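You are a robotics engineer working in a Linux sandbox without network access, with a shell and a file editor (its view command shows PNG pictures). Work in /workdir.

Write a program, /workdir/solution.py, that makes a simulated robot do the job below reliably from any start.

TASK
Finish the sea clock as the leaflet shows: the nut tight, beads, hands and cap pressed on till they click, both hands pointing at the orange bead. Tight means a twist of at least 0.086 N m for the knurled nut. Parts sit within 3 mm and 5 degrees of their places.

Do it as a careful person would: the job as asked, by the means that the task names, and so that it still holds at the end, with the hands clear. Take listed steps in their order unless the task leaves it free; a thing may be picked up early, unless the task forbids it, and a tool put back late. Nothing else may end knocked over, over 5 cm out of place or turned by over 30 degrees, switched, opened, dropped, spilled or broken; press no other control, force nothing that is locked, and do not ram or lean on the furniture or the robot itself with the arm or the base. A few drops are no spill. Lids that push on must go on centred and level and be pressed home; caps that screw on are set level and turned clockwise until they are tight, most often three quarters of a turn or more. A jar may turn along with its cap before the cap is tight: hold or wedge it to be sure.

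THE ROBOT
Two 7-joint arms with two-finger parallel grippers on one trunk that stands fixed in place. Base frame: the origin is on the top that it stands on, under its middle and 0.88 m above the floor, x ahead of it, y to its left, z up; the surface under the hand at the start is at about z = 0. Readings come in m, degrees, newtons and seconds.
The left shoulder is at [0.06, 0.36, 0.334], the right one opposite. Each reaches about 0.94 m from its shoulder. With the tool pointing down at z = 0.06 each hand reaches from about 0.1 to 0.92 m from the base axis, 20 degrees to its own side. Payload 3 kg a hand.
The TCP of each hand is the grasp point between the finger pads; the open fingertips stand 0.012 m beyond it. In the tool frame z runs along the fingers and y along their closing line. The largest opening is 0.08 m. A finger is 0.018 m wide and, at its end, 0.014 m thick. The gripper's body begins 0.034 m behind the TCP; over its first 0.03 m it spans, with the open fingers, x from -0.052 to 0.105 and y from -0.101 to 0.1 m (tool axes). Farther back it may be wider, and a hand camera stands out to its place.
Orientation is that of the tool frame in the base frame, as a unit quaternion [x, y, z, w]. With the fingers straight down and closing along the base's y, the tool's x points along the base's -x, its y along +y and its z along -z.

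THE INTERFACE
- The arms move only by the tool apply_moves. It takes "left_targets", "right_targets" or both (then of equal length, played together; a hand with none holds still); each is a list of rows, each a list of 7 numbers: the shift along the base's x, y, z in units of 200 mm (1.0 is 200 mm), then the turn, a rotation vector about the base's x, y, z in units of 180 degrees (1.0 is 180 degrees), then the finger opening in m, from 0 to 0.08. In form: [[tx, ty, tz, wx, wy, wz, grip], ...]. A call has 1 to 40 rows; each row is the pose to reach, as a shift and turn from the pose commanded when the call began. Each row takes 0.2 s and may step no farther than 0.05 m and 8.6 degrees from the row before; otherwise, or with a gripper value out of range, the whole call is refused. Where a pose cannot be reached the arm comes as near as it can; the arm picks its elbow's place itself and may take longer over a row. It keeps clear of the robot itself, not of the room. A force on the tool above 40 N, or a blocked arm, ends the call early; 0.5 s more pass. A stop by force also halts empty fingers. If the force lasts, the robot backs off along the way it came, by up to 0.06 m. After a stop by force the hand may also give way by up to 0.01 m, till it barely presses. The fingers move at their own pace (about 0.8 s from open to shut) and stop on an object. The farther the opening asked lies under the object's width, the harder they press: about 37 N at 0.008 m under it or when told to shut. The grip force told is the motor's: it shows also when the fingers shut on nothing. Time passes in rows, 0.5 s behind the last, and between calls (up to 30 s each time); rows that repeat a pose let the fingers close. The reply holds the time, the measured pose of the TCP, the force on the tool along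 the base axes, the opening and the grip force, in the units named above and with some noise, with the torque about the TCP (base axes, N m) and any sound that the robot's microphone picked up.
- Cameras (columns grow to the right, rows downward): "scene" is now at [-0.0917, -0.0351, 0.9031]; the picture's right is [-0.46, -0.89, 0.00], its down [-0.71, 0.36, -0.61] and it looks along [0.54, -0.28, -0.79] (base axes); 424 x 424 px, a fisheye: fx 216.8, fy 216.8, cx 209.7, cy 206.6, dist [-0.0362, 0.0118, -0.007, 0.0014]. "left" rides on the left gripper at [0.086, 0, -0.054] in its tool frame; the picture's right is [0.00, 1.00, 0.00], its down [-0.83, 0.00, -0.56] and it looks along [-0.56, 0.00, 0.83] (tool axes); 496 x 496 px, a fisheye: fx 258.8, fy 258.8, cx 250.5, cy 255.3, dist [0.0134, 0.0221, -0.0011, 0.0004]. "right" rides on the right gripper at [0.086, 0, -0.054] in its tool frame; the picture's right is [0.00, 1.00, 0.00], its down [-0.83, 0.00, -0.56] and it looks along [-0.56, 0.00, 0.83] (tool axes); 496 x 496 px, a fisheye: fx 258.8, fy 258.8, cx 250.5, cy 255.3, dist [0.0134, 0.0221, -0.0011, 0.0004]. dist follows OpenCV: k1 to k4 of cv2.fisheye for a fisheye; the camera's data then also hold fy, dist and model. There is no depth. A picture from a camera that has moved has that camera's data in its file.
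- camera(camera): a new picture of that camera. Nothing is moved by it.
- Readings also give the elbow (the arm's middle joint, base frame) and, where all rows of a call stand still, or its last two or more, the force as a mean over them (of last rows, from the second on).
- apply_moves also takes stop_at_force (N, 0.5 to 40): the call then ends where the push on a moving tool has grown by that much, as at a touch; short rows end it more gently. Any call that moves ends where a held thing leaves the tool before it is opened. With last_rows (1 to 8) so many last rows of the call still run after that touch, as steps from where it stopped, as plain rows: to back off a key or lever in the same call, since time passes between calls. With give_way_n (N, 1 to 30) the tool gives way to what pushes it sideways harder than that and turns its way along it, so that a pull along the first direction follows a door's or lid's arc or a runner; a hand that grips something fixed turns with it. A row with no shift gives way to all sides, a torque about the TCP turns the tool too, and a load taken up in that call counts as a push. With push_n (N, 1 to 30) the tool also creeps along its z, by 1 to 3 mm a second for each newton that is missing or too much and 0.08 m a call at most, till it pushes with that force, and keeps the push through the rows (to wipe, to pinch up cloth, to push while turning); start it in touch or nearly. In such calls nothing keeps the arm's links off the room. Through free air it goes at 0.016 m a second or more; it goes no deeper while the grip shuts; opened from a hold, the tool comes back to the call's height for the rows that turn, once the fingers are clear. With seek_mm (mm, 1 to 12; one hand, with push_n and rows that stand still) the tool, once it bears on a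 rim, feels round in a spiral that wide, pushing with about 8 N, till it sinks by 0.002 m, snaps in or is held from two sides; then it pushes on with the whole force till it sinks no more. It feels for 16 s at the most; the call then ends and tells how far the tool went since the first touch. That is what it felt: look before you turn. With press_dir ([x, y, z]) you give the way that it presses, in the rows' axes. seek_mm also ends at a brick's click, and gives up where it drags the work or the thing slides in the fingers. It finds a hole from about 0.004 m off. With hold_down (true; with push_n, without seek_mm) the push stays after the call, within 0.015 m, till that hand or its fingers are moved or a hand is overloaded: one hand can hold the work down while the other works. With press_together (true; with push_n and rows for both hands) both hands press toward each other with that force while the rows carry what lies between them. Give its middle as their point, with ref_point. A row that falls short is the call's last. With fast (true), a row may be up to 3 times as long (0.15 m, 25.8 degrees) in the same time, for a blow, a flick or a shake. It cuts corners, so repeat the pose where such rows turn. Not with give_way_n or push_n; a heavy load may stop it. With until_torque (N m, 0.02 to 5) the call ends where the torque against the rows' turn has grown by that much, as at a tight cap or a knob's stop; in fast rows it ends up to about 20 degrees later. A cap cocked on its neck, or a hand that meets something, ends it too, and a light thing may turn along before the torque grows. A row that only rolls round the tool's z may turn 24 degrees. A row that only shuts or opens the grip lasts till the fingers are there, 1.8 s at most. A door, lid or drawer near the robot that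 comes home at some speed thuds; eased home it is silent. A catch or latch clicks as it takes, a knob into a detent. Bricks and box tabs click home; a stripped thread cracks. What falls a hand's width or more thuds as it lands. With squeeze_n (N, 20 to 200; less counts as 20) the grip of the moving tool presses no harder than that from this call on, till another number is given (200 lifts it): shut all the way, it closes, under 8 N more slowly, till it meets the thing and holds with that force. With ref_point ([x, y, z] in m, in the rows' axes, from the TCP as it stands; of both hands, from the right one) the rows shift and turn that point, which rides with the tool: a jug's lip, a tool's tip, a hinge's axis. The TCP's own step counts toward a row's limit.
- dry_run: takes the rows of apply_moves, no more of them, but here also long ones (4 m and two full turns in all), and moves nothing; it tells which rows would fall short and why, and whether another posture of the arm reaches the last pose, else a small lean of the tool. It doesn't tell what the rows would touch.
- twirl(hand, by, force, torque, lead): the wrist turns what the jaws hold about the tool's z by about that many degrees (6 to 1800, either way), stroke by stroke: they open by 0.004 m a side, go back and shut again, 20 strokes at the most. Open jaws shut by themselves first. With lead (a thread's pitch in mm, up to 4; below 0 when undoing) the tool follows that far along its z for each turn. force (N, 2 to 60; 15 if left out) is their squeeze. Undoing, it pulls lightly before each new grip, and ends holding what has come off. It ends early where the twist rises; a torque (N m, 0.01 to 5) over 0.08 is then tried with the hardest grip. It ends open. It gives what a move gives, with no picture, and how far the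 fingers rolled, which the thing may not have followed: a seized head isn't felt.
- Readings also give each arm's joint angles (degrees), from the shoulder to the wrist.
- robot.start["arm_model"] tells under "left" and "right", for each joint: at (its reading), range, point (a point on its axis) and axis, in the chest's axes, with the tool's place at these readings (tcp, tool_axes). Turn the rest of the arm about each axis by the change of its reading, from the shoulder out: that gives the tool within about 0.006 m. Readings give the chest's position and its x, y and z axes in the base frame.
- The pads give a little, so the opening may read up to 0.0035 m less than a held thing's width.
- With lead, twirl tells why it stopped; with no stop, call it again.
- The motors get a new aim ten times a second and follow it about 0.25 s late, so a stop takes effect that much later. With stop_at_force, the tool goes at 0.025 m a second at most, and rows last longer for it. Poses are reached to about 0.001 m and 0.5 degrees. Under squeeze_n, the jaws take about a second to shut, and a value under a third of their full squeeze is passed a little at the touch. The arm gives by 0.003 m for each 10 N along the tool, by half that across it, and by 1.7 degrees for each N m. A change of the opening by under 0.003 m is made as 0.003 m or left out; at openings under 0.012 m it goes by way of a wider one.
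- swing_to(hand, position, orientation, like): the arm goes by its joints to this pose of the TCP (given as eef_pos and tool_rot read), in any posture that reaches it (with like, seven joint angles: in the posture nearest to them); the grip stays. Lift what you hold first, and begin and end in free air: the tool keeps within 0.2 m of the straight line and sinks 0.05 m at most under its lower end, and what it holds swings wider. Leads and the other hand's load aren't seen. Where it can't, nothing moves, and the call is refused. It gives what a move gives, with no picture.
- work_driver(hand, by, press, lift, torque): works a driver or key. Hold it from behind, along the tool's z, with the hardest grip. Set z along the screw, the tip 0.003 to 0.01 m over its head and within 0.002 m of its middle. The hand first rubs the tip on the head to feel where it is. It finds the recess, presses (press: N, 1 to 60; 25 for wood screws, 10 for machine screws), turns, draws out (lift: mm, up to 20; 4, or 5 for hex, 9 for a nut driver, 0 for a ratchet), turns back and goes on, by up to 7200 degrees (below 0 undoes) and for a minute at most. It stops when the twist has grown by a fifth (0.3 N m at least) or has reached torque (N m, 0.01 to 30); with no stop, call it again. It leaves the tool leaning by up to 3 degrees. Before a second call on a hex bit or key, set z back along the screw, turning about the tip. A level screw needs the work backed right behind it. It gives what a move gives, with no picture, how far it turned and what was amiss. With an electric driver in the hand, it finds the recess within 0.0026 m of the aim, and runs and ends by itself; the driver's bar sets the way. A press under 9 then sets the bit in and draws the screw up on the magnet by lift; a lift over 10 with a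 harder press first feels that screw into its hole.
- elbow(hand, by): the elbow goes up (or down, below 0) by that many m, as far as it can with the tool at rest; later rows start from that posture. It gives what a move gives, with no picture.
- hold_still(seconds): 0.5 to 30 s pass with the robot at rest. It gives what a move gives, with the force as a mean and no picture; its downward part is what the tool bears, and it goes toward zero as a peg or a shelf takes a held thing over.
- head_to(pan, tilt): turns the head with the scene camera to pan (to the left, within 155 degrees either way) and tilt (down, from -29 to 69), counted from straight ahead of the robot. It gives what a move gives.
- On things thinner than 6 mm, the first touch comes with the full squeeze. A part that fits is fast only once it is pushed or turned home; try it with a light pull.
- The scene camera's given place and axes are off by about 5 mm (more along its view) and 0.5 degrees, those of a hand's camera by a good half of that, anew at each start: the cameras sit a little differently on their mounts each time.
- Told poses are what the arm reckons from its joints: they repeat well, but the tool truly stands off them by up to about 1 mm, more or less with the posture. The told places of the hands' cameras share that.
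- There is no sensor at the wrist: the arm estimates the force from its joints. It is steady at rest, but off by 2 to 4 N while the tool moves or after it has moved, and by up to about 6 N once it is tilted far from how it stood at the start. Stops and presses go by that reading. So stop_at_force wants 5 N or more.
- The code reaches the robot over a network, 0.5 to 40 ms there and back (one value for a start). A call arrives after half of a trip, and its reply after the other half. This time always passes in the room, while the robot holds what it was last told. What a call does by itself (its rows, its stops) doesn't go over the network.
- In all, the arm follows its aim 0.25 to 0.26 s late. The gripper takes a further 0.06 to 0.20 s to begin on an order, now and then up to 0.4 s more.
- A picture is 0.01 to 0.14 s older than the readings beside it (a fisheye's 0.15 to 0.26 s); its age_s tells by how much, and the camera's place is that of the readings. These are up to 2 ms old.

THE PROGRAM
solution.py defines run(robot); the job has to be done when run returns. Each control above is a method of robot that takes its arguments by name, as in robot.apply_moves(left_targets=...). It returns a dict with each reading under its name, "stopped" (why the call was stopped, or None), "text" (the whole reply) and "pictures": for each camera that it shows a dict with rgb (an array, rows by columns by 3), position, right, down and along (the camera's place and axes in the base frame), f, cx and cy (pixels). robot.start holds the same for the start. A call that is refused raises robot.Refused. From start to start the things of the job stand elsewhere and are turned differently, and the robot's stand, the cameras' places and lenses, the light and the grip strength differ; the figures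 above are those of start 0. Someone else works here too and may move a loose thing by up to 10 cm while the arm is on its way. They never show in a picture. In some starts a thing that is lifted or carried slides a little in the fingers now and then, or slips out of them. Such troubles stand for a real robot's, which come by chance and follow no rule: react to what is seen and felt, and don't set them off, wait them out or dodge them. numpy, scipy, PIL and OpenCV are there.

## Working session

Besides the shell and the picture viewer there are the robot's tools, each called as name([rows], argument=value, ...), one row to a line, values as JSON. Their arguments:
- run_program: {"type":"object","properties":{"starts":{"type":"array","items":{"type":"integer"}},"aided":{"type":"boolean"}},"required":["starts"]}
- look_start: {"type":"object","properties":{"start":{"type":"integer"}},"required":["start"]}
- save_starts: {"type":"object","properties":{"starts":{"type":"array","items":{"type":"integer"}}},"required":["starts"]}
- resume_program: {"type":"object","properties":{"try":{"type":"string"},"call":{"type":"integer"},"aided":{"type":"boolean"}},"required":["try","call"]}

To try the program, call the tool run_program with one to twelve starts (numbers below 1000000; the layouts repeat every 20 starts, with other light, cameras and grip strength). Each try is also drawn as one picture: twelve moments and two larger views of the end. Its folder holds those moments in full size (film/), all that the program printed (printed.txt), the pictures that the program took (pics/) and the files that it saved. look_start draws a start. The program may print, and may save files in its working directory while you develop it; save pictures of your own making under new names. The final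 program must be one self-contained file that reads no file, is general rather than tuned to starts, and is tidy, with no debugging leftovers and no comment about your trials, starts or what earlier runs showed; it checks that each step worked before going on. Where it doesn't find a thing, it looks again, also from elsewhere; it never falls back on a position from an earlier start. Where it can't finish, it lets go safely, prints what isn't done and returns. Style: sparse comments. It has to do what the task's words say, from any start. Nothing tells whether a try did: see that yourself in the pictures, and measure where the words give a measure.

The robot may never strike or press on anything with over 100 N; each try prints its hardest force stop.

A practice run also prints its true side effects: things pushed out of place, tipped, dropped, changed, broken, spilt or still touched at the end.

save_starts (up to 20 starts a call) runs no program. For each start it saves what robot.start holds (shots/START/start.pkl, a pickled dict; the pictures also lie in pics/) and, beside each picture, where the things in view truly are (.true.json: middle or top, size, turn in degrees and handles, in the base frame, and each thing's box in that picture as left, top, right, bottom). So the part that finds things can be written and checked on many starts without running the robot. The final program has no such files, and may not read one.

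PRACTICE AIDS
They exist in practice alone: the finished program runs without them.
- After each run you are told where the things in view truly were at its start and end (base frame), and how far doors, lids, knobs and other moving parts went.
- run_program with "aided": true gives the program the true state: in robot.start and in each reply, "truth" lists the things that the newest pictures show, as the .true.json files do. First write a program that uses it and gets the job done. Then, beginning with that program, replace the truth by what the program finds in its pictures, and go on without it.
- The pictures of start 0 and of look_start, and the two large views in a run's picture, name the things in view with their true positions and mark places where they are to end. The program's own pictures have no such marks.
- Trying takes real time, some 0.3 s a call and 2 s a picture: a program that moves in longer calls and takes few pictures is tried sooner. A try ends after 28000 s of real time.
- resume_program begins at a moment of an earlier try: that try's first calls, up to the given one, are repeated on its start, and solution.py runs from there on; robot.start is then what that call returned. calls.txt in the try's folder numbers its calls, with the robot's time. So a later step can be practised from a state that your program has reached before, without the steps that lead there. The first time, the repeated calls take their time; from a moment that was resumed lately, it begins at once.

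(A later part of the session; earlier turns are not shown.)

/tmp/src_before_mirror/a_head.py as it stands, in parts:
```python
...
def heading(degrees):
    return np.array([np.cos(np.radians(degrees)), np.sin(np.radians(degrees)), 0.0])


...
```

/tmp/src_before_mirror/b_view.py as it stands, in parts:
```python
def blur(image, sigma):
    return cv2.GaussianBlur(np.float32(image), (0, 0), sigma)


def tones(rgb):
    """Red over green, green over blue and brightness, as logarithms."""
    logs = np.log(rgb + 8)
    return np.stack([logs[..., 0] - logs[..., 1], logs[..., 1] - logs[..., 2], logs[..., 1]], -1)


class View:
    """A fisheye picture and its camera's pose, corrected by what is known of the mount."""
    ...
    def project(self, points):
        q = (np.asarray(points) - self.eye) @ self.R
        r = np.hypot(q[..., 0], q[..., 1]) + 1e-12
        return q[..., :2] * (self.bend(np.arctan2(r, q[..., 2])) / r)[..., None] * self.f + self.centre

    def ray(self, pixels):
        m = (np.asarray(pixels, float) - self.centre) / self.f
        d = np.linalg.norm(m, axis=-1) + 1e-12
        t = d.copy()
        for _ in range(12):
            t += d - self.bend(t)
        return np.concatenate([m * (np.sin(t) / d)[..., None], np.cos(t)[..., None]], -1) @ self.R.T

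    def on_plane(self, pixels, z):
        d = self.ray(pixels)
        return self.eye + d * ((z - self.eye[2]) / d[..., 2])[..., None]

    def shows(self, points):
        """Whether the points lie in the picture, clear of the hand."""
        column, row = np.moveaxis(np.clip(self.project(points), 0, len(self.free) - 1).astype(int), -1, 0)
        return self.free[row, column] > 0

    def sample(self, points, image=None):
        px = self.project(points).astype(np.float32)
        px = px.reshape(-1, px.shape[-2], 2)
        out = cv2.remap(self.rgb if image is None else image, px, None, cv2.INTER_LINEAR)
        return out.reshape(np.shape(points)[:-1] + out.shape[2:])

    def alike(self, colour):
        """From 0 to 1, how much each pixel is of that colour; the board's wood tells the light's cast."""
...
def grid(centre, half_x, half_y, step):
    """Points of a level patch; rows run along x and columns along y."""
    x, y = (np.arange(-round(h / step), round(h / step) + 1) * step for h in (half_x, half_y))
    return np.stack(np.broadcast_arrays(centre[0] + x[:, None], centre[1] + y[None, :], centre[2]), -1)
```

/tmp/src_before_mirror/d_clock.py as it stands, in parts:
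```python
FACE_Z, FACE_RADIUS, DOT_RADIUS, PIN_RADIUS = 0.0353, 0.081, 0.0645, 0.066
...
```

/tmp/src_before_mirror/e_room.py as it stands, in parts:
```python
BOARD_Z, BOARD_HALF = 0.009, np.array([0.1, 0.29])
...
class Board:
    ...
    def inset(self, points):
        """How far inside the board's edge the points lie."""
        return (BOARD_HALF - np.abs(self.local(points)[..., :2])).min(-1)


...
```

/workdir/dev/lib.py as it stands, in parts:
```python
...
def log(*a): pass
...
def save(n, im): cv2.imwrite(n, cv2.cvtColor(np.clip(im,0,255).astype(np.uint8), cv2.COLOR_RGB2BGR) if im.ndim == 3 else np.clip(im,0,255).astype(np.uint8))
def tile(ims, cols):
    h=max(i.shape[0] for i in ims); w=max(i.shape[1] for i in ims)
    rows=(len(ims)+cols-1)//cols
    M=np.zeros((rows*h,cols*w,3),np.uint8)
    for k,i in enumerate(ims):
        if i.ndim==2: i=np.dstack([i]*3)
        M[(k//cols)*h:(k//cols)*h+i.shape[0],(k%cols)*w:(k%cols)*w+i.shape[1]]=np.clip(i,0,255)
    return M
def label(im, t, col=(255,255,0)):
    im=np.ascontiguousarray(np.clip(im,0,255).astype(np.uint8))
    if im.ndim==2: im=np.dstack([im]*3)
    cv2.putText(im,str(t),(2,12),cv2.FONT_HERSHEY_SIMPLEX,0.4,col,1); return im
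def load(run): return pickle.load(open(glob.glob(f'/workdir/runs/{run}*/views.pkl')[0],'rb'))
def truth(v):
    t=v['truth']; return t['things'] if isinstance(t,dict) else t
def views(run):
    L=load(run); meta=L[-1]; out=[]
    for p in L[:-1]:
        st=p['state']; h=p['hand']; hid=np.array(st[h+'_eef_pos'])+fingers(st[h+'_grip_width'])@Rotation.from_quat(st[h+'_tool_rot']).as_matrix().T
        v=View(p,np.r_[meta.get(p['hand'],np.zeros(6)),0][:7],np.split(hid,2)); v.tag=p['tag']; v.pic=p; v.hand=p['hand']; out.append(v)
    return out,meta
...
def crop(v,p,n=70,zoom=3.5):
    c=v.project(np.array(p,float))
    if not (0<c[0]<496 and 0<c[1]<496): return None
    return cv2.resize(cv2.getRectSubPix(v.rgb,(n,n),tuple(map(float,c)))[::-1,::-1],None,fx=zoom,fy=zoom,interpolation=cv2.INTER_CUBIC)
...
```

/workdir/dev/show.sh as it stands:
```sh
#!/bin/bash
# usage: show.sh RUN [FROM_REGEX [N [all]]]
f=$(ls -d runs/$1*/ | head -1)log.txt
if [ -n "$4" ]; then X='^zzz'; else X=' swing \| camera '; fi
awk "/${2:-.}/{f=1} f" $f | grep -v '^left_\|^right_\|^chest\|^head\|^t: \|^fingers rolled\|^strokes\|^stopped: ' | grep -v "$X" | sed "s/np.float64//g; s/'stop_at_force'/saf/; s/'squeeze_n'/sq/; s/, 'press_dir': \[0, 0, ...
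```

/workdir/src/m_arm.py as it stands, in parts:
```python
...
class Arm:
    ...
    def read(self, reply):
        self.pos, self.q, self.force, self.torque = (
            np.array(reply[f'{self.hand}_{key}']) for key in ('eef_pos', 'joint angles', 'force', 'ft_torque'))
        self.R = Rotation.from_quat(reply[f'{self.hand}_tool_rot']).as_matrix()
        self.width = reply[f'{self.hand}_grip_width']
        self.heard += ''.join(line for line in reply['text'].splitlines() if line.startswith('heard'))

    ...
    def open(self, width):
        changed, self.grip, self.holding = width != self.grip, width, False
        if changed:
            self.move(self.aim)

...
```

```bash
cd /workdir && dev/show.sh 043_start79 'POINT 1.03 2.5' 70 all; cat dev/lib.py
```

```text
POINT 1.03 2.5
#364 l t674/907 [182.5,-6.1,115.3] y-87.9 p0.2 F [2.3,-1.4,2.4] Tz -0.04 w 13.8  
#365 l t675/908 [182.5,-6.1,115.3] y-87.9 p0.2 F [2.3,-1.3,2.3] Tz -0.04 w 13.8  
#366 l t676/909 [182.3,-6.1,91.9] y-87.9 p0.2 F [1.4,0.5,0.5] Tz -0.04 w 0.0  ['stopped in row 2 (left hand): the held thing left the tool; the commanded pose is now the measured one']
SETBACK short hand it slipped out of the fingers
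#367 l t677/910 [182.3,-6.1,91.8] y-87.9 p0.2 F [1.1,0.4,0.6] Tz -0.04 w 29.9  
#368 l t678/911 [182.4,-6.2,115.3] y-87.9 p0.2 F [1.4,-1.4,0.3] Tz -0.32 w 29.9  
#369 camera l 84 
TRACK [182.47  -6.05  35.3 ] 72.07 [0.1 0.2 0.1 0.2 0.2 0.3 0.2 0.1]
SEAT short hand 0.75 1.6
BLADE 1.00 -5.1
#370 l t680/914 [182.4,-6.2,115.1] y-87.9 p0.2 F [1.4,-1.2,0.3] Tz -0.31 w 8.0  
#371 swing l t682/916 [182.3,-5.8,114.8] y-15.1 p-0.2 F [1.7,-0.1,2.5] Tz -0.04 w 8.0  
#373 camera l 85 
TRACK [182.02  -6.14  35.3 ] 72.01 [0.1 0.1 0.1 0.2 0.1 0.4 0.2 0.2]
#374 l t683/918 [182.3,-5.9,114.9] y-15.2 p-0.2 F [2.0,0.0,2.6] Tz -0.04 w 8.0  
#375 l t684/919 [182.1,-5.9,78.1] y-15.2 p-0.2 F [2.7,-0.2,1.6] Tz -0.07 w 8.0  
#376 l t686/921 [182.5,-5.9,69.8] y-15.1 p-0.2 F [0.6,-0.6,1.0] Tz -0.11 w 8.0 {saf: 6} ['heard: snap','stopped in row 7 (left hand): the force on the tool changed by as much as was asked; the commanded pose no
#377 l t687/921 [182.3,-6.0,70.8] y-15.1 p-0.2 F [0.7,-0.4,0.7] Tz -0.15 w 8.0  
FELT 1.5
#378 l t688/922 [182.5,-5.8,72.0] y-15.2 p-0.2 F [1.3,0.0,1.5] Tz -0.15 w 8.0  
#379 l t690/923 [181.7,-5.8,115.3] y-15.1 p-0.2 F [2.3,-0.4,1.3] Tz -0.07 w 8.0  
#380 camera l 86 
TRACK [182.13  -6.08  35.3 ] 72.08 [0.2 0.2 0.3 0.3 0.2 0.3 0.3 0.1]
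SEAT short hand 0.70 1.0
BLADE 0.87 -7.6
#381 l t691/925 [181.8,-5.9,115.1] y-15.1 p-0.2 F [2.3,-0.4,1.2] Tz -0.07 w 29.9  
#382 l t692/925 [181.8,-5.9,115.1] y-15.1 p-0.2 F [2.1,-0.3,1.0] Tz -0.07 w 29.9  
#383 swing l t693/927 [275.9,2.1,330.6] y-14.8 p-0.2 F [1.1,0.7,1.1] Tz -0.17 w 29.9  
#384 swing l t695/928 [377.0,180.1,487.7] y-7.6 p-0.1 F [2.1,0.3,1.1] Tz -0.07 w 29.9  
#385 swing l t696/929 [300.1,360.0,620.4] y0.1 p-0.1 F [0.3,0.6,1.2] Tz -0.09 w 29.9  
END 35.144848381 928.5473465919495
import glob, pickle, sys, os, time
for f in sorted(glob.glob('/workdir/src/[a-y]_*.py')): exec(compile(open(f).read(), f, 'exec'))
def log(*a): pass
np.set_printoptions(suppress=True, precision=4, linewidth=200)
def save(n, im): cv2.imwrite(n, cv2.cvtColor(np.clip(im,0,255).astype(np.uint8), cv2.COLOR_RGB2BGR) if im.ndim == 3 else np.clip(im,0,255).astype(np.uint8))
def tile(ims, cols):
    h=max(i.shape[0] for i in ims); w=max(i.shape[1] for i in ims)
    rows=(len(ims)+cols-1)//cols
    M=np.zeros((rows*h,cols*w,3),np.uint8)
    for k,i in enumerate(ims):
        if i.ndim==2: i=np.dstack([i]*3)
        M[(k//cols)*h:(k//cols)*h+i.shape[0],(k%cols)*w:(k%cols)*w+i.shape[1]]=np.clip(i,0,255)
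    return M
def label(im, t, col=(255,255,0)):
    im=np.ascontiguousarray(np.clip(im,0,255).astype(np.uint8))
    if im.ndim==2: im=np.dstack([im]*3)
    cv2.putText(im,str(t),(2,12),cv2.FONT_HERSHEY_SIMPLEX,0.4,col,1); return im
def load(run): return pickle.load(open(glob.glob(f'/workdir/runs/{run}*/views.pkl')[0],'rb'))
def truth(v):
    t=v['truth']; return t['things'] if isinstance(t,dict) else t
def views(run):
    L=load(run); meta=L[-1]; out=[]
    for p in L[:-1]:
        st=p['state']; h=p['hand']; hid=np.array(st[h+'_eef_pos'])+fingers(st[h+'_grip_width'])@Rotation.from_quat(st[h+'_tool_rot']).as_matrix().T
        v=View(p,np.r_[meta.get(p['hand'],np.zeros(6)),0][:7],np.split(hid,2)); v.tag=p['tag']; v.pic=p; v.hand=p['hand']; out.append(v)
    return out,meta
def start_truth(s):
    import json
    seen={}
    for cam in ('scene','left','right'):
        for t in json.load(open(f'/workdir/shots/{s%20}/pics/000_{cam}.true.json'))['things']:
            if any(k in t['name'] for k in ('washer','nut',' hand','cap','bead')) and 'centre' in t: seen[(t['name'],tuple(t['centre']))]=t
    return list(seen.values())
def crop(v,p,n=70,zoom=3.5):
    c=v.project(np.array(p,float))
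    if not (0<c[0]<496 and 0<c[1]<496): return None
    return cv2.resize(cv2.getRectSubPix(v.rgb,(n,n),tuple(map(float,c)))[::-1,::-1],None,fx=zoom,fy=zoom,interpolation=cv2.INTER_CUBIC)
def draw_fit(v, shape, centre, axis, half=0.017, zoom=2, alike=False):
    p=Patch(v,shape,np.array(axis)[None],centre,half); z=p.outlines[0]/Patch.STEP+len(p.rgb)//2*(1+1j)
    im=np.ascontiguousarray(np.clip(cv2.resize(np.dstack([p.alike*255]*3) if alike else p.rgb*1.25,None,fx=zoom,fy=zoom),0,255).astype(np.uint8))
    for q in z: cv2.circle(im,(int((q.real+.5)*zoom),int((q.imag+.5)*zoom)),1,(0,255,0),-1)
    return im
def tilt_of(axis): return round(float(np.degrees(np.arccos(np.clip(axis[2],-1,1)))))
KIND={'white hour bead':WHITE,'orange hour bead':ORANGE,'spindle cap':CAP,'washer':WASHER,'short hand':SHORT,'long hand':LONG,'knurled nut':NUT}
def hub(t):
    c=np.array(t['centre'])
    return c - heading(t['yaw'] + 90) * (t['size'][1] / 2 - 0.008) if 'hand' in t['name'] else c
Part.__str__ = lambda p: '%s %.2f %s T%d%s%s' % (p.kind.name, p.score, np.round(p.centre * 1000, 1).tolist(), np.degrees(np.arccos(np.clip(p.axis[2], -1, 1))), '' if p.upright else ' az %d' % bearing(p.axis), '' if p.blade is None else ' pt %.1f' % bearing(p.blade))
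def pics(run):
    """Views from the pics folder and the log; each has .n (call number), .k (index), .hand."""
    import json, re
    d=glob.glob(f'/workdir/runs/{run}')[0]; L=open(d+'/log.txt').read().split('\n'); mounts={}; w={'l':.08,'r':.08}; cams=[]; last='r'
    for l in L:
        m=re.match(r'\s+#(\d+) camera (\w) (\d+)',l)
        if m: cams.append((int(m[1]),m[2],w[m[2]])); last=m[2]
        m=re.match(r'\s+#\d+ \w+ (\w) .* w ([\d.]+)',l)
        if m: w[m[1]]=float(m[2])/1000
        if l.startswith('CALIB'):
            x=[float(t) for t in re.findall(r'-?\d+\.?\d*',l)]; mounts[last]=np.r_[np.array(x[4:7])/1000,np.radians(x[7:10]),x[10]/1000]
    F=sorted((f for f in glob.glob(d+'/pics/*.png') if not os.path.basename(f).startswith('000_')),key=lambda f:int(os.path.basename(f).split('_')[0]))
    class Lazy(list):
        def __getitem__(s,k):
            if isinstance(k,slice): return [s[i] for i in range(*k.indices(len(s)))]
            n,h,width=cams[k]; f=F[k]; p=json.load(open(f[:-3]+'json')); p['rgb']=cv2.imread(f)[...,::-1]
            C=np.column_stack([p['right'],p['down'],p['along']]); R=C@np.array([[0,1,0],[-.8273,0,-.5617],[-.5617,0,.8273]]); tcp=np.array(p['position'])-R@EYE
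            v=View(p,mounts.get(h,np.zeros(7)),np.split(tcp+fingers(width)@R.T,2)); v.n,v.k,v.hand,v.tcp=n,k,h,tcp; return v
    return Lazy(cams)
```

```bash
cd /workdir && for d in runs/04[0-3]_*; do echo -n "$d: "; grep -h '^POINT\|^BLADE' $d/log.txt | tr '\n' ' ' | sed 's/POINT/P/g; s/BLADE/B/g'; echo; done; python - <<'E'
exec(open('dev/lib.py').read())
V,m=views('043_start79')
ims=[]
for k in (75,76,84,86):
    v=V[k]; c=np.array([0.182,-0.006,0.05])+0.02*heading(72)
    ims.append(label(crop(v,c,200,2),k))
    t=[t for t in truth(v.pic) if 'short' in t['name'] or 'clock' in t['name']]
    print(k,[(x['name'],x.get('yaw'),x.get('centre')) for x in t])
save('/tmp/a.png',tile(ims,4))
E
```

```text
runs/040_start40: P 0.99 1.0 P 0.97 -1.5 B 0.98 -1.0 P 1.06 0.5 P 1.04 0.5 B 0.93 -1.0 
runs/040_start50: 
runs/041_start21: 
runs/042_start43: P 1.01 1.0 P 0.96 -1.0 B 0.94 0.1 P 1.05 0.5 P 1.03 0.0 B 0.95 -2.0 
runs/042_start48: P 0.98 0.0 P 0.99 1.0 B 0.99 -0.9 P 1.06 0.5 P 1.01 0.0 B 0.92 -0.9 
runs/042_start51: 
runs/042_start52: P 1.01 0.5 P 0.93 -0.5 B 0.99 0.8 P 1.04 -0.5 P 1.03 -0.5 B 0.96 -0.6 
runs/042_start54: P 1.01 0.0 P 0.96 -1.0 B 0.97 0.2 P 1.04 -0.5 P 1.01 -1.5 B 0.95 -0.4 
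runs/042_start55: P 0.96 0.5 P 0.96 0.5 B 1.01 -0.8 P 1.04 0.0 P 1.00 -1.0 B 0.97 -0.4 
runs/042_start56: P 1.03 1.5 P 0.98 -1.5 B 0.96 1.1 P 1.05 -0.5 P 1.03 0.0 B 0.96 -0.0 
runs/042_start57: P 1.00 -1.0 P 0.90 1.0 B 0.96 0.9 P 1.05 -1.0 P 1.03 1.0 B 0.97 0.4 B 0.84 0.4 
runs/042_start59: P 1.00 3.0 P 1.01 -1.5 P 0.95 -1.0 B 1.00 -0.8 P 1.06 0.0 P 1.05 0.5 B 0.97 1.2 
runs/042_start70: P 1.00 -0.5 P 0.98 0.0 B 1.01 0.4 P 1.06 1.0 P 1.04 -1.5 B 0.94 -1.1 
runs/043_start44: P 1.02 -0.5 P 1.00 -0.5 B 1.00 -1.5 P 1.05 0.5 P 1.02 0.5 B 0.94 -0.0 B 0.85 0.1 
runs/043_start46: P 1.00 -0.5 P 0.97 0.0 B 0.95 -0.3 P 1.05 -1.0 P 1.04 1.5 B 0.96 0.4 
runs/043_start59: P 1.01 1.0 P 0.97 -1.0 B 0.99 0.4 P 1.05 1.0 P 1.05 0.0 B 0.98 1.0 
runs/043_start79: P 1.01 -1.5 P 0.35 2.5 P 1.03 2.5 B 1.00 -5.1 B 0.87 -7.6 
75 [('clock face', -18.0, [0.183, -0.006, 0.041]), ('short hand', -19.0, [0.189, 0.012, 0.105]), ('clock making board', -90.0, [0.255, 0.003, 0.011])]
76 [('clock face', -18.0, [0.183, -0.006, 0.041]), ('short hand', -17.0, [0.188, 0.013, 0.054]), ('clock making board', -90.0, [0.255, 0.003, 0.011])]
84 [('clock face', -18.0, [0.183, -0.006, 0.041]), ('short hand', -25.0, [0.191, 0.012, 0.053]), ('clock making board', -90.0, [0.255, 0.003, 0.011])]
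86 [('clock face', -18.0, [0.183, -0.006, 0.041]), ('short hand', -24.0, [0.19, 0.012, 0.052]), ('clock making board', -90.0, [0.255, 0.003, 0.011])]
```

View /tmp/a.png

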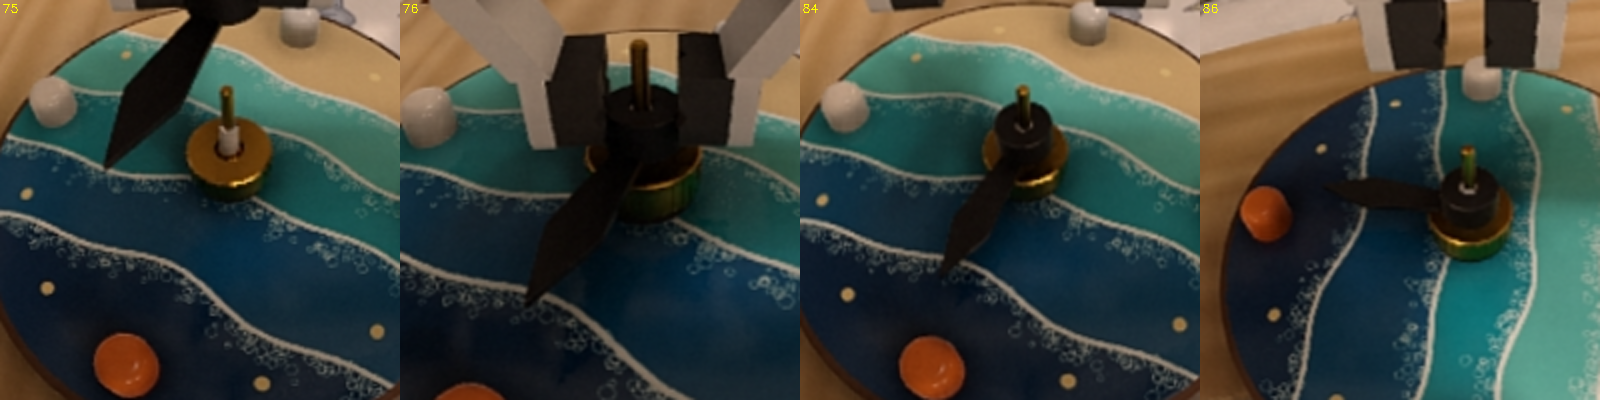

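```bash
cd /workdir && python - <<'E'
exec(open('dev/lib.py').read())
V,m=views('043_start79')
ims=[]
for k in (75,76,84):
    v=V[k]; print(k, v.wood)
    ims+= [label(v.rgb*1.3,k), label(v.alike('black')*255,k)]
    rgb=blur(v.rgb,.6); tone=tones(rgb)-v.wood; tint=tone[...,0]+.14+1j*(tone[...,1]+.3)
    c=v.project(np.array([0.1824,-0.0062,{75:.1,76:.05,84:.05}[k]])+0.028*heading(72 if k<80 else 66)).astype(int)
    value=np.log(rgb.max(-1)+8)
    print(rgb[c[1],c[0]], abs(tint[c[1],c[0]]), (ndimage.grey_closing(value,51)-value)[c[1],c[0]])
save('/tmp/a.png',tile(ims,4)[:496])
E
```

```text
75 [0.3008 0.448  4.7536]
[14.2193  9.1976  6.4756] 0.0984775 1.846389
76 [0.1885 0.171  4.6821]
[13.103   8.4161  6.3015] 0.33516514 1.0382533
84 [0.301  0.452  4.7791]
[20.0483 15.3202 11.109 ] 0.05277243 1.4239941
```

View /tmp/a.png

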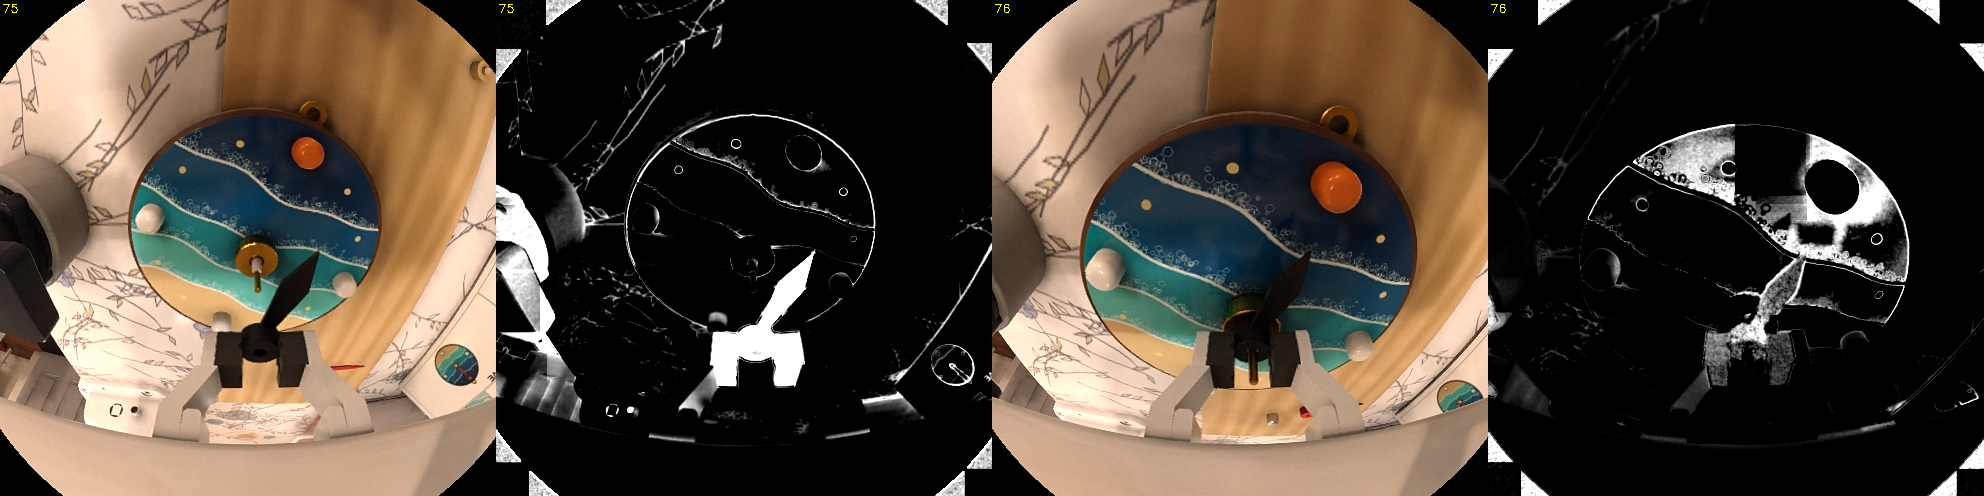

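```bash
cd /workdir && cat > dev/woodtest.py <<'E'
exec(open('dev/lib.py').read())
for d in sorted(glob.glob('runs/04[0-3]_*')+glob.glob('runs/03[6-9]_*')):
    if not os.path.exists(d+'/views.pkl'): continue
    try: V,m=views(os.path.basename(d))
    except Exception as e: print(d,e); continue
    if 'board' not in m: continue
    B=Board(*m['board']); c=m['clock_right'][0]
    P=B.centre+grid([0,0,BOARD_Z],0.09,0.28,0.01).reshape(-1,3)@B.axes.T
    P=P[np.linalg.norm((P-c)[:,:2],axis=1)>0.115]
    for h in ('right','left'):
        W=[v for v in V if v.hand==h]
        if not W: continue
        est=np.array([v.wood for v in W])
        geo=np.array([np.median(tones(v.sample(P[v.shows(P)][None]))[0],axis=0) if v.shows(P).sum()>30 else [np.nan]*3 for v in W])
        med=np.nanmedian(geo,axis=0)
        bad=(np.abs(est-med)[:,:2]>0.06).any(1)
        print(d[5:],h[0],len(W),'geo',np.round(med,2),'sd',np.round(np.nanstd(geo,axis=0),3),'est',np.round(np.median(est,0),2),'bad',bad.sum())
    del V
E
python dev/woodtest.py
```

```text
bash:  9931 Killed                     python dev/woodtest.py
```

```bash
cd /workdir && cat > dev/woodtest.py <<'E'
exec(open('dev/lib.py').read())
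d=sys.argv[1]
L=load(os.path.basename(d)); m=L[-1]
if 'board' in m:
    B=Board(*m['board']); c=m['clock_right'][0]
    P=B.centre+grid([0,0,BOARD_Z],0.09,0.28,0.01).reshape(-1,3)@B.axes.T
    P=P[np.linalg.norm((P-c)[:,:2],axis=1)>0.115]
    for h in ('right','left'):
        est,geo=[],[]
        for p in L[:-1]:
            if p['hand']!=h: continue
            v=View(p,np.zeros(7)); est.append(v.wood)
            geo.append(np.median(tones(v.sample(P[v.shows(P)][None]))[0],axis=0) if v.shows(P).sum()>30 else [np.nan]*3)
        if not est: continue
        est,geo=np.array(est),np.array(geo)
        med=np.nanmedian(geo,axis=0)
        bad=(np.abs(est-med)[:,:2]>0.06).any(1)
        print(d[5:],h[0],len(est),'geo',np.round(med,2),'first',np.round(geo[0],2),'sd',np.round(np.nanstd(geo,axis=0),3),'est',np.round(np.median(est,0),2),'bad',bad.sum(),flush=True)
E
for d in runs/04[0-3]_* runs/03[6-9]_*; do [ -f $d/views.pkl ] && python dev/woodtest.py $d 2>&1 | tail -2; done
```

```text
040_start40 r 68 geo [0.23 0.4  4.64] first [0.21 0.37 4.76] sd [0.021 0.043 0.112] est [0.23 0.41 4.61] bad 6
040_start40 l 58 geo [0.26 0.42 4.56] first [0.27 0.43 4.48] sd [0.014 0.031 0.136] est [0.25 0.38 4.63] bad 5
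040_start50 r 429 geo [0.2  0.37 4.75] first [0.2  0.32 4.79] sd [0.011 0.027 0.084] est [0.2  0.36 4.73] bad 29
040_start50 l 1809 geo [0.2  0.39 4.79] first [0.19 0.38 4.79] sd [0.009 0.027 0.082] est [0.2  0.41 4.76] bad 126
042_start43 r 95 geo [0.18 0.36 4.82] first [0.16 0.33 4.93] sd [0.011 0.031 0.117] est [0.18 0.36 4.78] bad 8
042_start43 l 26 geo [0.15 0.34 4.88] first [0.15 0.35 4.8 ] sd [0.016 0.03  0.132] est [0.16 0.35 4.85] bad 2
042_start48 r 114 geo [0.18 0.38 4.6 ] first [0.17 0.33 4.73] sd [0.018 0.034 0.151] est [0.18 0.37 4.57] bad 7
042_start48 l 48 geo [0.18 0.41 4.57] first [0.18 0.39 4.64] sd [0.014 0.033 0.137] est [0.17 0.39 4.63] bad 2
042_start51 r 274 geo [0.13 0.35 4.55] first [0.12 0.32 4.67] sd [0.017 0.022 0.165] est [0.12 0.34 4.58] bad 1
042_start51 l 63 geo [0.14 0.35 4.58] first [0.14 0.35 4.57] sd [0.012 0.022 0.104] est [0.13 0.34 4.65] bad 0
042_start52 r 71 geo [0.23 0.38 4.63] first [0.23 0.34 4.82] sd [0.013 0.035 0.122] est [0.23 0.38 4.62] bad 0
042_start52 l 22 geo [0.19 0.32 4.73] first [0.21 0.35 4.73] sd [0.013 0.035 0.135] est [0.2  0.34 4.65] bad 0
042_start54 r 70 geo [0.14 0.34 4.84] first [0.13 0.32 5.05] sd [0.01  0.027 0.11 ] est [0.14 0.34 4.84] bad 1
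042_start54 l 26 geo [0.1  0.34 4.81] first [0.09 0.33 4.98] sd [0.01  0.023 0.141] est [0.1  0.33 4.88] bad 1
042_start55 r 64 geo [0.15 0.33 4.65] first [0.14 0.3  4.76] sd [0.011 0.035 0.124] est [0.15 0.33 4.62] bad 3
042_start55 l 57 geo [0.16 0.33 4.72] first [0.17 0.35 4.7 ] sd [0.01  0.028 0.113] est [0.16 0.34 4.71] bad 3
042_start56 r 76 geo [0.16 0.39 4.74] first [0.15 0.33 4.93] sd [0.022 0.044 0.13 ] est [0.17 0.38 4.69] bad 16
042_start56 l 46 geo [0.14 0.39 4.66] first [0.15 0.39 4.71] sd [0.016 0.042 0.089] est [0.16 0.42 4.64] bad 2
042_start57 r 79 geo [0.2  0.36 4.65] first [0.19 0.32 4.74] sd [0.019 0.035 0.132] est [0.2  0.36 4.62] bad 3
042_start57 l 14 geo [0.16 0.33 4.68] first [0.16 0.34 4.64] sd [0.014 0.036 0.128] est [0.16 0.33 4.64] bad 1
042_start59 r 76 geo [0.16 0.32 4.85] first [0.14 0.28 4.87] sd [0.012 0.034 0.129] est [0.16 0.32 4.82] bad 10
042_start59 l 27 geo [0.15 0.31 4.93] first [0.14 0.31 4.96] sd [0.014 0.022 0.126] est [0.18 0.36 4.72] bad 9
042_start70 r 82 geo [0.2  0.37 4.83] first [0.18 0.33 5.01] sd [0.01  0.017 0.093] est [0.2  0.37 4.8 ] bad 8
042_start70 l 61 geo [0.22 0.34 4.83] first [0.21 0.34 4.82] sd [0.014 0.036 0.1  ] est [0.22 0.35 4.82] bad 3
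043_start44 r 103 geo [0.17 0.36 4.67] first [0.17 0.32 4.91] sd [0.012 0.032 0.131] est [0.17 0.37 4.66] bad 2
043_start44 l 60 geo [0.14 0.32 4.78] first [0.14 0.32 4.79] sd [0.009 0.025 0.135] est [0.14 0.33 4.8 ] bad 7
043_start46 r 79 geo [0.14 0.37 4.72] first [0.14 0.33 4.9 ] sd [0.011 0.035 0.098] est [0.14 0.38 4.69] bad 9
043_start46 l 42 geo [0.15 0.36 4.72] first [0.15 0.37 4.78] sd [0.016 0.041 0.128] est [0.15 0.39 4.71] bad 5
043_start59 r 60 geo [0.15 0.31 4.86] first [0.15 0.27 4.86] sd [0.011 0.03  0.116] est [0.15 0.32 4.84] bad 3
043_start59 l 40 geo [0.16 0.31 4.9 ] first [0.14 0.31 4.94] sd [0.011 0.022 0.115] est [0.17 0.33 4.82] bad 6
043_start79 r 65 geo [0.19 0.4  4.7 ] first [0.17 0.33 4.78] sd [0.02  0.037 0.143] est [0.19 0.41 4.68] bad 19
043_start79 l 22 geo [0.3  0.44 4.75] first [0.3  0.44 4.79] sd [0.011 0.032 0.113] est [0.28 0.41 4.79] bad 3
037_start13 r 20 geo [0.16 0.3  4.87] first [0.15 0.29 4.95] sd [0.008 0.022 0.078] est [0.15 0.29 4.87] bad 0
037_start13 l 80 geo [0.17 0.29 4.72] first [0.17 0.29 4.84] sd [0.024 0.058 0.143] est [0.18 0.31 4.71] bad 9
037_start14 r 21 geo [0.13 0.33 4.76] first [0.12 0.3  4.85] sd [0.007 0.023 0.098] est [0.12 0.32 4.8 ] bad 1
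037_start17 r 52 geo [0.18 0.31 4.74] first [0.17 0.28 4.97] sd [0.015 0.041 0.164] est [0.18 0.3  4.74] bad 11
037_start17 l 86 geo [0.15 0.3  4.8 ] first [0.15 0.31 4.82] sd [0.013 0.023 0.096] est [0.15 0.32 4.79] bad 1
037_start7 r 53 geo [0.19 0.36 4.57] first [0.18 0.3  4.91] sd [0.022 0.052 0.179] est [0.19 0.36 4.68] bad 10
037_start7 l 82 geo [0.17 0.33 4.9 ] first [0.18 0.35 4.91] sd [0.012 0.031 0.117] est [0.17 0.34 4.83] bad 19
037_start9 r 20 geo [0.22 0.39 4.62] first [0.22 0.35 4.75] sd [0.012 0.029 0.093] est [0.21 0.37 4.66] bad 0
037_start9 l 13 geo [0.17 0.39 4.67] first [0.17 0.4  4.67] sd [0.015 0.04  0.136] est [0.18 0.42 4.67] bad 1
039_start20 r 95 geo [0.2  0.44 4.74] first [0.18 0.39 5.05] sd [0.017 0.05  0.122] est [0.19 0.44 4.72] bad 17
039_start21 r 66 geo [0.2  0.35 4.64] first [0.2  0.29 4.85] sd [0.016 0.036 0.136] est [0.2  0.35 4.6 ] bad 2
039_start21 l 33 geo [0.16 0.31 4.9 ] first [0.18 0.35 4.88] sd [0.012 0.038 0.123] est [0.17 0.33 4.86] bad 13
039_start22 r 76 geo [0.19 0.36 4.75] first [0.18 0.33 4.98] sd [0.011 0.029 0.122] est [0.19 0.37 4.74] bad 4
039_start22 l 29 geo [0.21 0.37 4.68] first [0.22 0.39 4.63] sd [0.012 0.033 0.136] est [0.22 0.41 4.61] bad 8
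039_start24 r 115 geo [0.2  0.43 4.63] first [0.19 0.38 4.73] sd [0.015 0.032 0.135] est [0.2  0.42 4.65] bad 12
039_start24 l 53 geo [0.19 0.39 4.76] first [0.19 0.39 4.71] sd [0.014 0.04  0.136] est [0.19 0.4  4.74] bad 3
039_start25 r 84 geo [0.17 0.34 4.81] first [0.15 0.31 5.03] sd [0.008 0.028 0.102] est [0.17 0.34 4.81] bad 3
039_start25 l 46 geo [0.17 0.37 4.75] first [0.16 0.38 4.74] sd [0.011 0.026 0.106] est [0.16 0.37 4.77] bad 1
039_start26 r 72 geo [0.15 0.34 4.66] first [0.14 0.3  4.84] sd [0.011 0.027 0.121] est [0.15 0.35 4.63] bad 2
039_start26 l 40 geo [0.15 0.35 4.74] first [0.14 0.33 4.8 ] sd [0.009 0.021 0.132] est [0.15 0.37 4.64] bad 1
039_start27 r 71 geo [0.2  0.33 4.72] first [0.19 0.3  4.88] sd [0.016 0.037 0.169] est [0.2  0.33 4.7 ] bad 7
039_start27 l 35 geo [0.23 0.36 4.79] first [0.24 0.38 4.78] sd [0.012 0.033 0.131] est [0.23 0.37 4.75] bad 2
039_start29 r 58 geo [0.14 0.34 4.67] first [0.13 0.3  4.78] sd [0.014 0.033 0.13 ] est [0.14 0.35 4.66] bad 2
039_start29 l 31 geo [0.15 0.34 4.69] first [0.16 0.36 4.73] sd [0.011 0.03  0.162] est [0.15 0.34 4.79] bad 3
039_start30 r 11 geo [0.11 0.26 4.86] first [0.11 0.25 5.  ] sd [0.002 0.007 0.076] est [0.12 0.3  4.77] bad 0
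039_start33 r 86 geo [0.16 0.29 4.94] first [0.15 0.27 5.02] sd [0.014 0.041 0.122] est [0.17 0.29 4.91] bad 19
039_start33 l 27 geo [0.16 0.33 4.73] first [0.16 0.34 4.65] sd [0.019 0.046 0.143] est [0.18 0.36 4.64] bad 6
039_start36 r 75 geo [0.22 0.47 4.59] first [0.21 0.41 4.67] sd [0.027 0.044 0.156] est [0.21 0.45 4.61] bad 21
039_start36 l 38 geo [0.19 0.44 4.65] first [0.19 0.44 4.63] sd [0.014 0.041 0.1  ] est [0.18 0.43 4.65] bad 9
039_start38 r 79 geo [0.19 0.35 4.65] first [0.18 0.32 4.77] sd [0.014 0.039 0.144] est [0.19 0.34 4.63] bad 8
039_start38 l 35 geo [0.18 0.34 4.69] first [0.19 0.37 4.66] sd [0.015 0.037 0.155] est [0.18 0.34 4.66] bad 9
```

```bash
cd /workdir && cat > dev/woodtest.py <<'E'
exec(open('dev/lib.py').read())
d=sys.argv[1]
L=load(os.path.basename(d)); m=L[-1]
def settle(v,seed,win):
    tone=tones(v.rgb[:320:4,::4]).reshape(-1,3); w=seed
    for _ in range(2):
        k=(np.abs(tone-w)<win).all(1); w=np.median(tone[k],axis=0) if k.sum()>200 else w
    return w
if 'board' in m:
    B=Board(*m['board']); c=m['clock_right'][0]
    P=B.centre+grid([0,0,BOARD_Z],0.09,0.28,0.01).reshape(-1,3)@B.axes.T
    r=np.linalg.norm((P-c)[:,:2],axis=1); P=P[(r>0.115)&(r<0.22)]
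    px=np.stack(np.mgrid[0:496:4,0:320:4],-1).reshape(-1,2)
    for h in ('right','left'):
        Q=[p for p in L[:-1] if p['hand']==h][:140]
        if len(Q)<9: continue
        cal=[View(p,np.zeros(7)) for p in (Q[1:8] if h=='right' else Q[:7])]
        seed=np.median(np.vstack([tones(v.sample(P[None]))[0][v.shows(P)] for v in cal]),axis=0)
        est,new,tight,geo=[],[],[],[]
        for p in Q:
            v=View(p,np.zeros(7)); est.append(v.wood); new.append(settle(v,seed,[.12,.14,.9])); tight.append(settle(v,seed,[.08,.11,.9]))
            G=v.on_plane(px,BOARD_Z); ok=(B.inset(G)>0.005)&(np.linalg.norm((v.on_plane(px,FACE_Z)-c)[:,:2],axis=1)>0.1)&(np.linalg.norm((G-c)[:,:2],axis=1)>0.1)&(v.free[px[:,1],px[:,0]]>0)&(v.ray(px)[:,2]<0)
            geo.append(np.median(tones(v.rgb[px[ok,1],px[ok,0]]),axis=0) if ok.sum()>200 else seed)
        geo=np.array(geo)
        f=lambda e: '%d/%d'%tuple((np.abs(np.array(e)-geo)[:,:2]>t).any(1).sum() for t in (0.05,0.12))
        print(d[5:],h[0],len(est),np.round(seed,2),'old',f(est),'seeded',f(new),'tight',f(tight),flush=True)
E
for d in runs/04[23]_* runs/039_start{2[0-4],3[3-8]}; do [ -f $d/views.pkl ] && python dev/woodtest.py $d 2>&1 | tail -2; done
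```

```text
042_start43 r 95 [0.17 0.34 4.85] old 0/0 seeded 0/0 tight 1/0
042_start43 l 26 [0.14 0.32 4.93] old 0/0 seeded 0/0 tight 0/0
042_start48 r 114 [0.17 0.34 4.59] old 0/0 seeded 0/0 tight 0/0
042_start48 l 48 [0.17 0.37 4.65] old 0/0 seeded 0/0 tight 0/0
042_start51 r 140 [0.13 0.36 4.55] old 0/0 seeded 0/0 tight 0/0
042_start51 l 63 [0.14 0.34 4.51] old 0/0 seeded 0/0 tight 0/0
042_start52 r 71 [0.22 0.35 4.66] old 0/0 seeded 0/0 tight 0/0
042_start52 l 22 [0.2  0.33 4.74] old 0/0 seeded 0/0 tight 0/0
042_start54 r 70 [0.13 0.33 4.85] old 0/0 seeded 0/0 tight 0/0
042_start54 l 26 [0.1  0.34 4.83] old 0/0 seeded 0/0 tight 0/0
042_start55 r 64 [0.14 0.3  4.7 ] old 1/0 seeded 1/0 tight 1/0
042_start55 l 57 [0.16 0.32 4.73] old 0/0 seeded 0/0 tight 1/0
042_start56 r 76 [0.15 0.34 4.76] old 0/0 seeded 0/0 tight 10/0
042_start56 l 46 [0.13 0.35 4.68] old 3/0 seeded 3/0 tight 5/1
042_start57 r 79 [0.2  0.34 4.69] old 0/0 seeded 0/0 tight 0/0
042_start57 l 14 [0.15 0.3  4.67] old 0/0 seeded 0/0 tight 1/0
042_start59 r 76 [0.15 0.3  4.88] old 0/0 seeded 0/0 tight 0/0
042_start59 l 27 [0.16 0.33 4.82] old 0/0 seeded 0/0 tight 0/0
042_start70 r 82 [0.2  0.36 4.83] old 0/0 seeded 0/0 tight 1/0
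042_start70 l 61 [0.21 0.34 4.83] old 0/0 seeded 0/0 tight 0/0
043_start44 r 103 [0.17 0.35 4.72] old 0/0 seeded 0/0 tight 0/0
043_start44 l 60 [0.15 0.33 4.7 ] old 0/0 seeded 0/0 tight 0/0
043_start46 r 79 [0.14 0.37 4.71] old 0/0 seeded 0/0 tight 0/0
043_start46 l 42 [0.15 0.38 4.65] old 0/0 seeded 0/0 tight 1/0
043_start59 r 60 [0.15 0.3  4.9 ] old 0/0 seeded 0/0 tight 0/0
043_start59 l 40 [0.16 0.33 4.8 ] old 0/0 seeded 0/0 tight 0/0
043_start79 r 65 [0.19 0.38 4.74] old 0/0 seeded 0/0 tight 3/0
043_start79 l 22 [0.32 0.48 4.62] old 16/5 seeded 0/0 tight 2/0
039_start20 r 95 [0.19 0.41 4.87] old 5/1 seeded 0/0 tight 4/1
039_start21 r 66 [0.19 0.32 4.71] old 0/0 seeded 0/0 tight 0/0
039_start21 l 33 [0.17 0.32 4.89] old 0/0 seeded 0/0 tight 0/0
039_start22 r 76 [0.19 0.35 4.77] old 0/0 seeded 0/0 tight 0/0
039_start22 l 29 [0.22 0.38 4.57] old 0/0 seeded 0/0 tight 0/0
039_start24 r 115 [0.2  0.42 4.67] old 0/0 seeded 0/0 tight 0/0
039_start24 l 53 [0.19 0.4  4.69] old 0/0 seeded 0/0 tight 0/0
039_start33 r 86 [0.16 0.27 5.  ] old 0/0 seeded 0/0 tight 2/0
039_start33 l 27 [0.15 0.31 4.74] old 0/0 seeded 1/0 tight 4/0
039_start36 r 75 [0.21 0.43 4.63] old 7/0 seeded 0/0 tight 2/0
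039_start36 l 38 [0.18 0.4  4.68] old 4/1 seeded 1/0 tight 3/0
039_start38 r 79 [0.18 0.32 4.69] old 0/0 seeded 0/0 tight 0/0
039_start38 l 35 [0.18 0.33 4.71] old 0/0 seeded 0/0 tight 1/0
```

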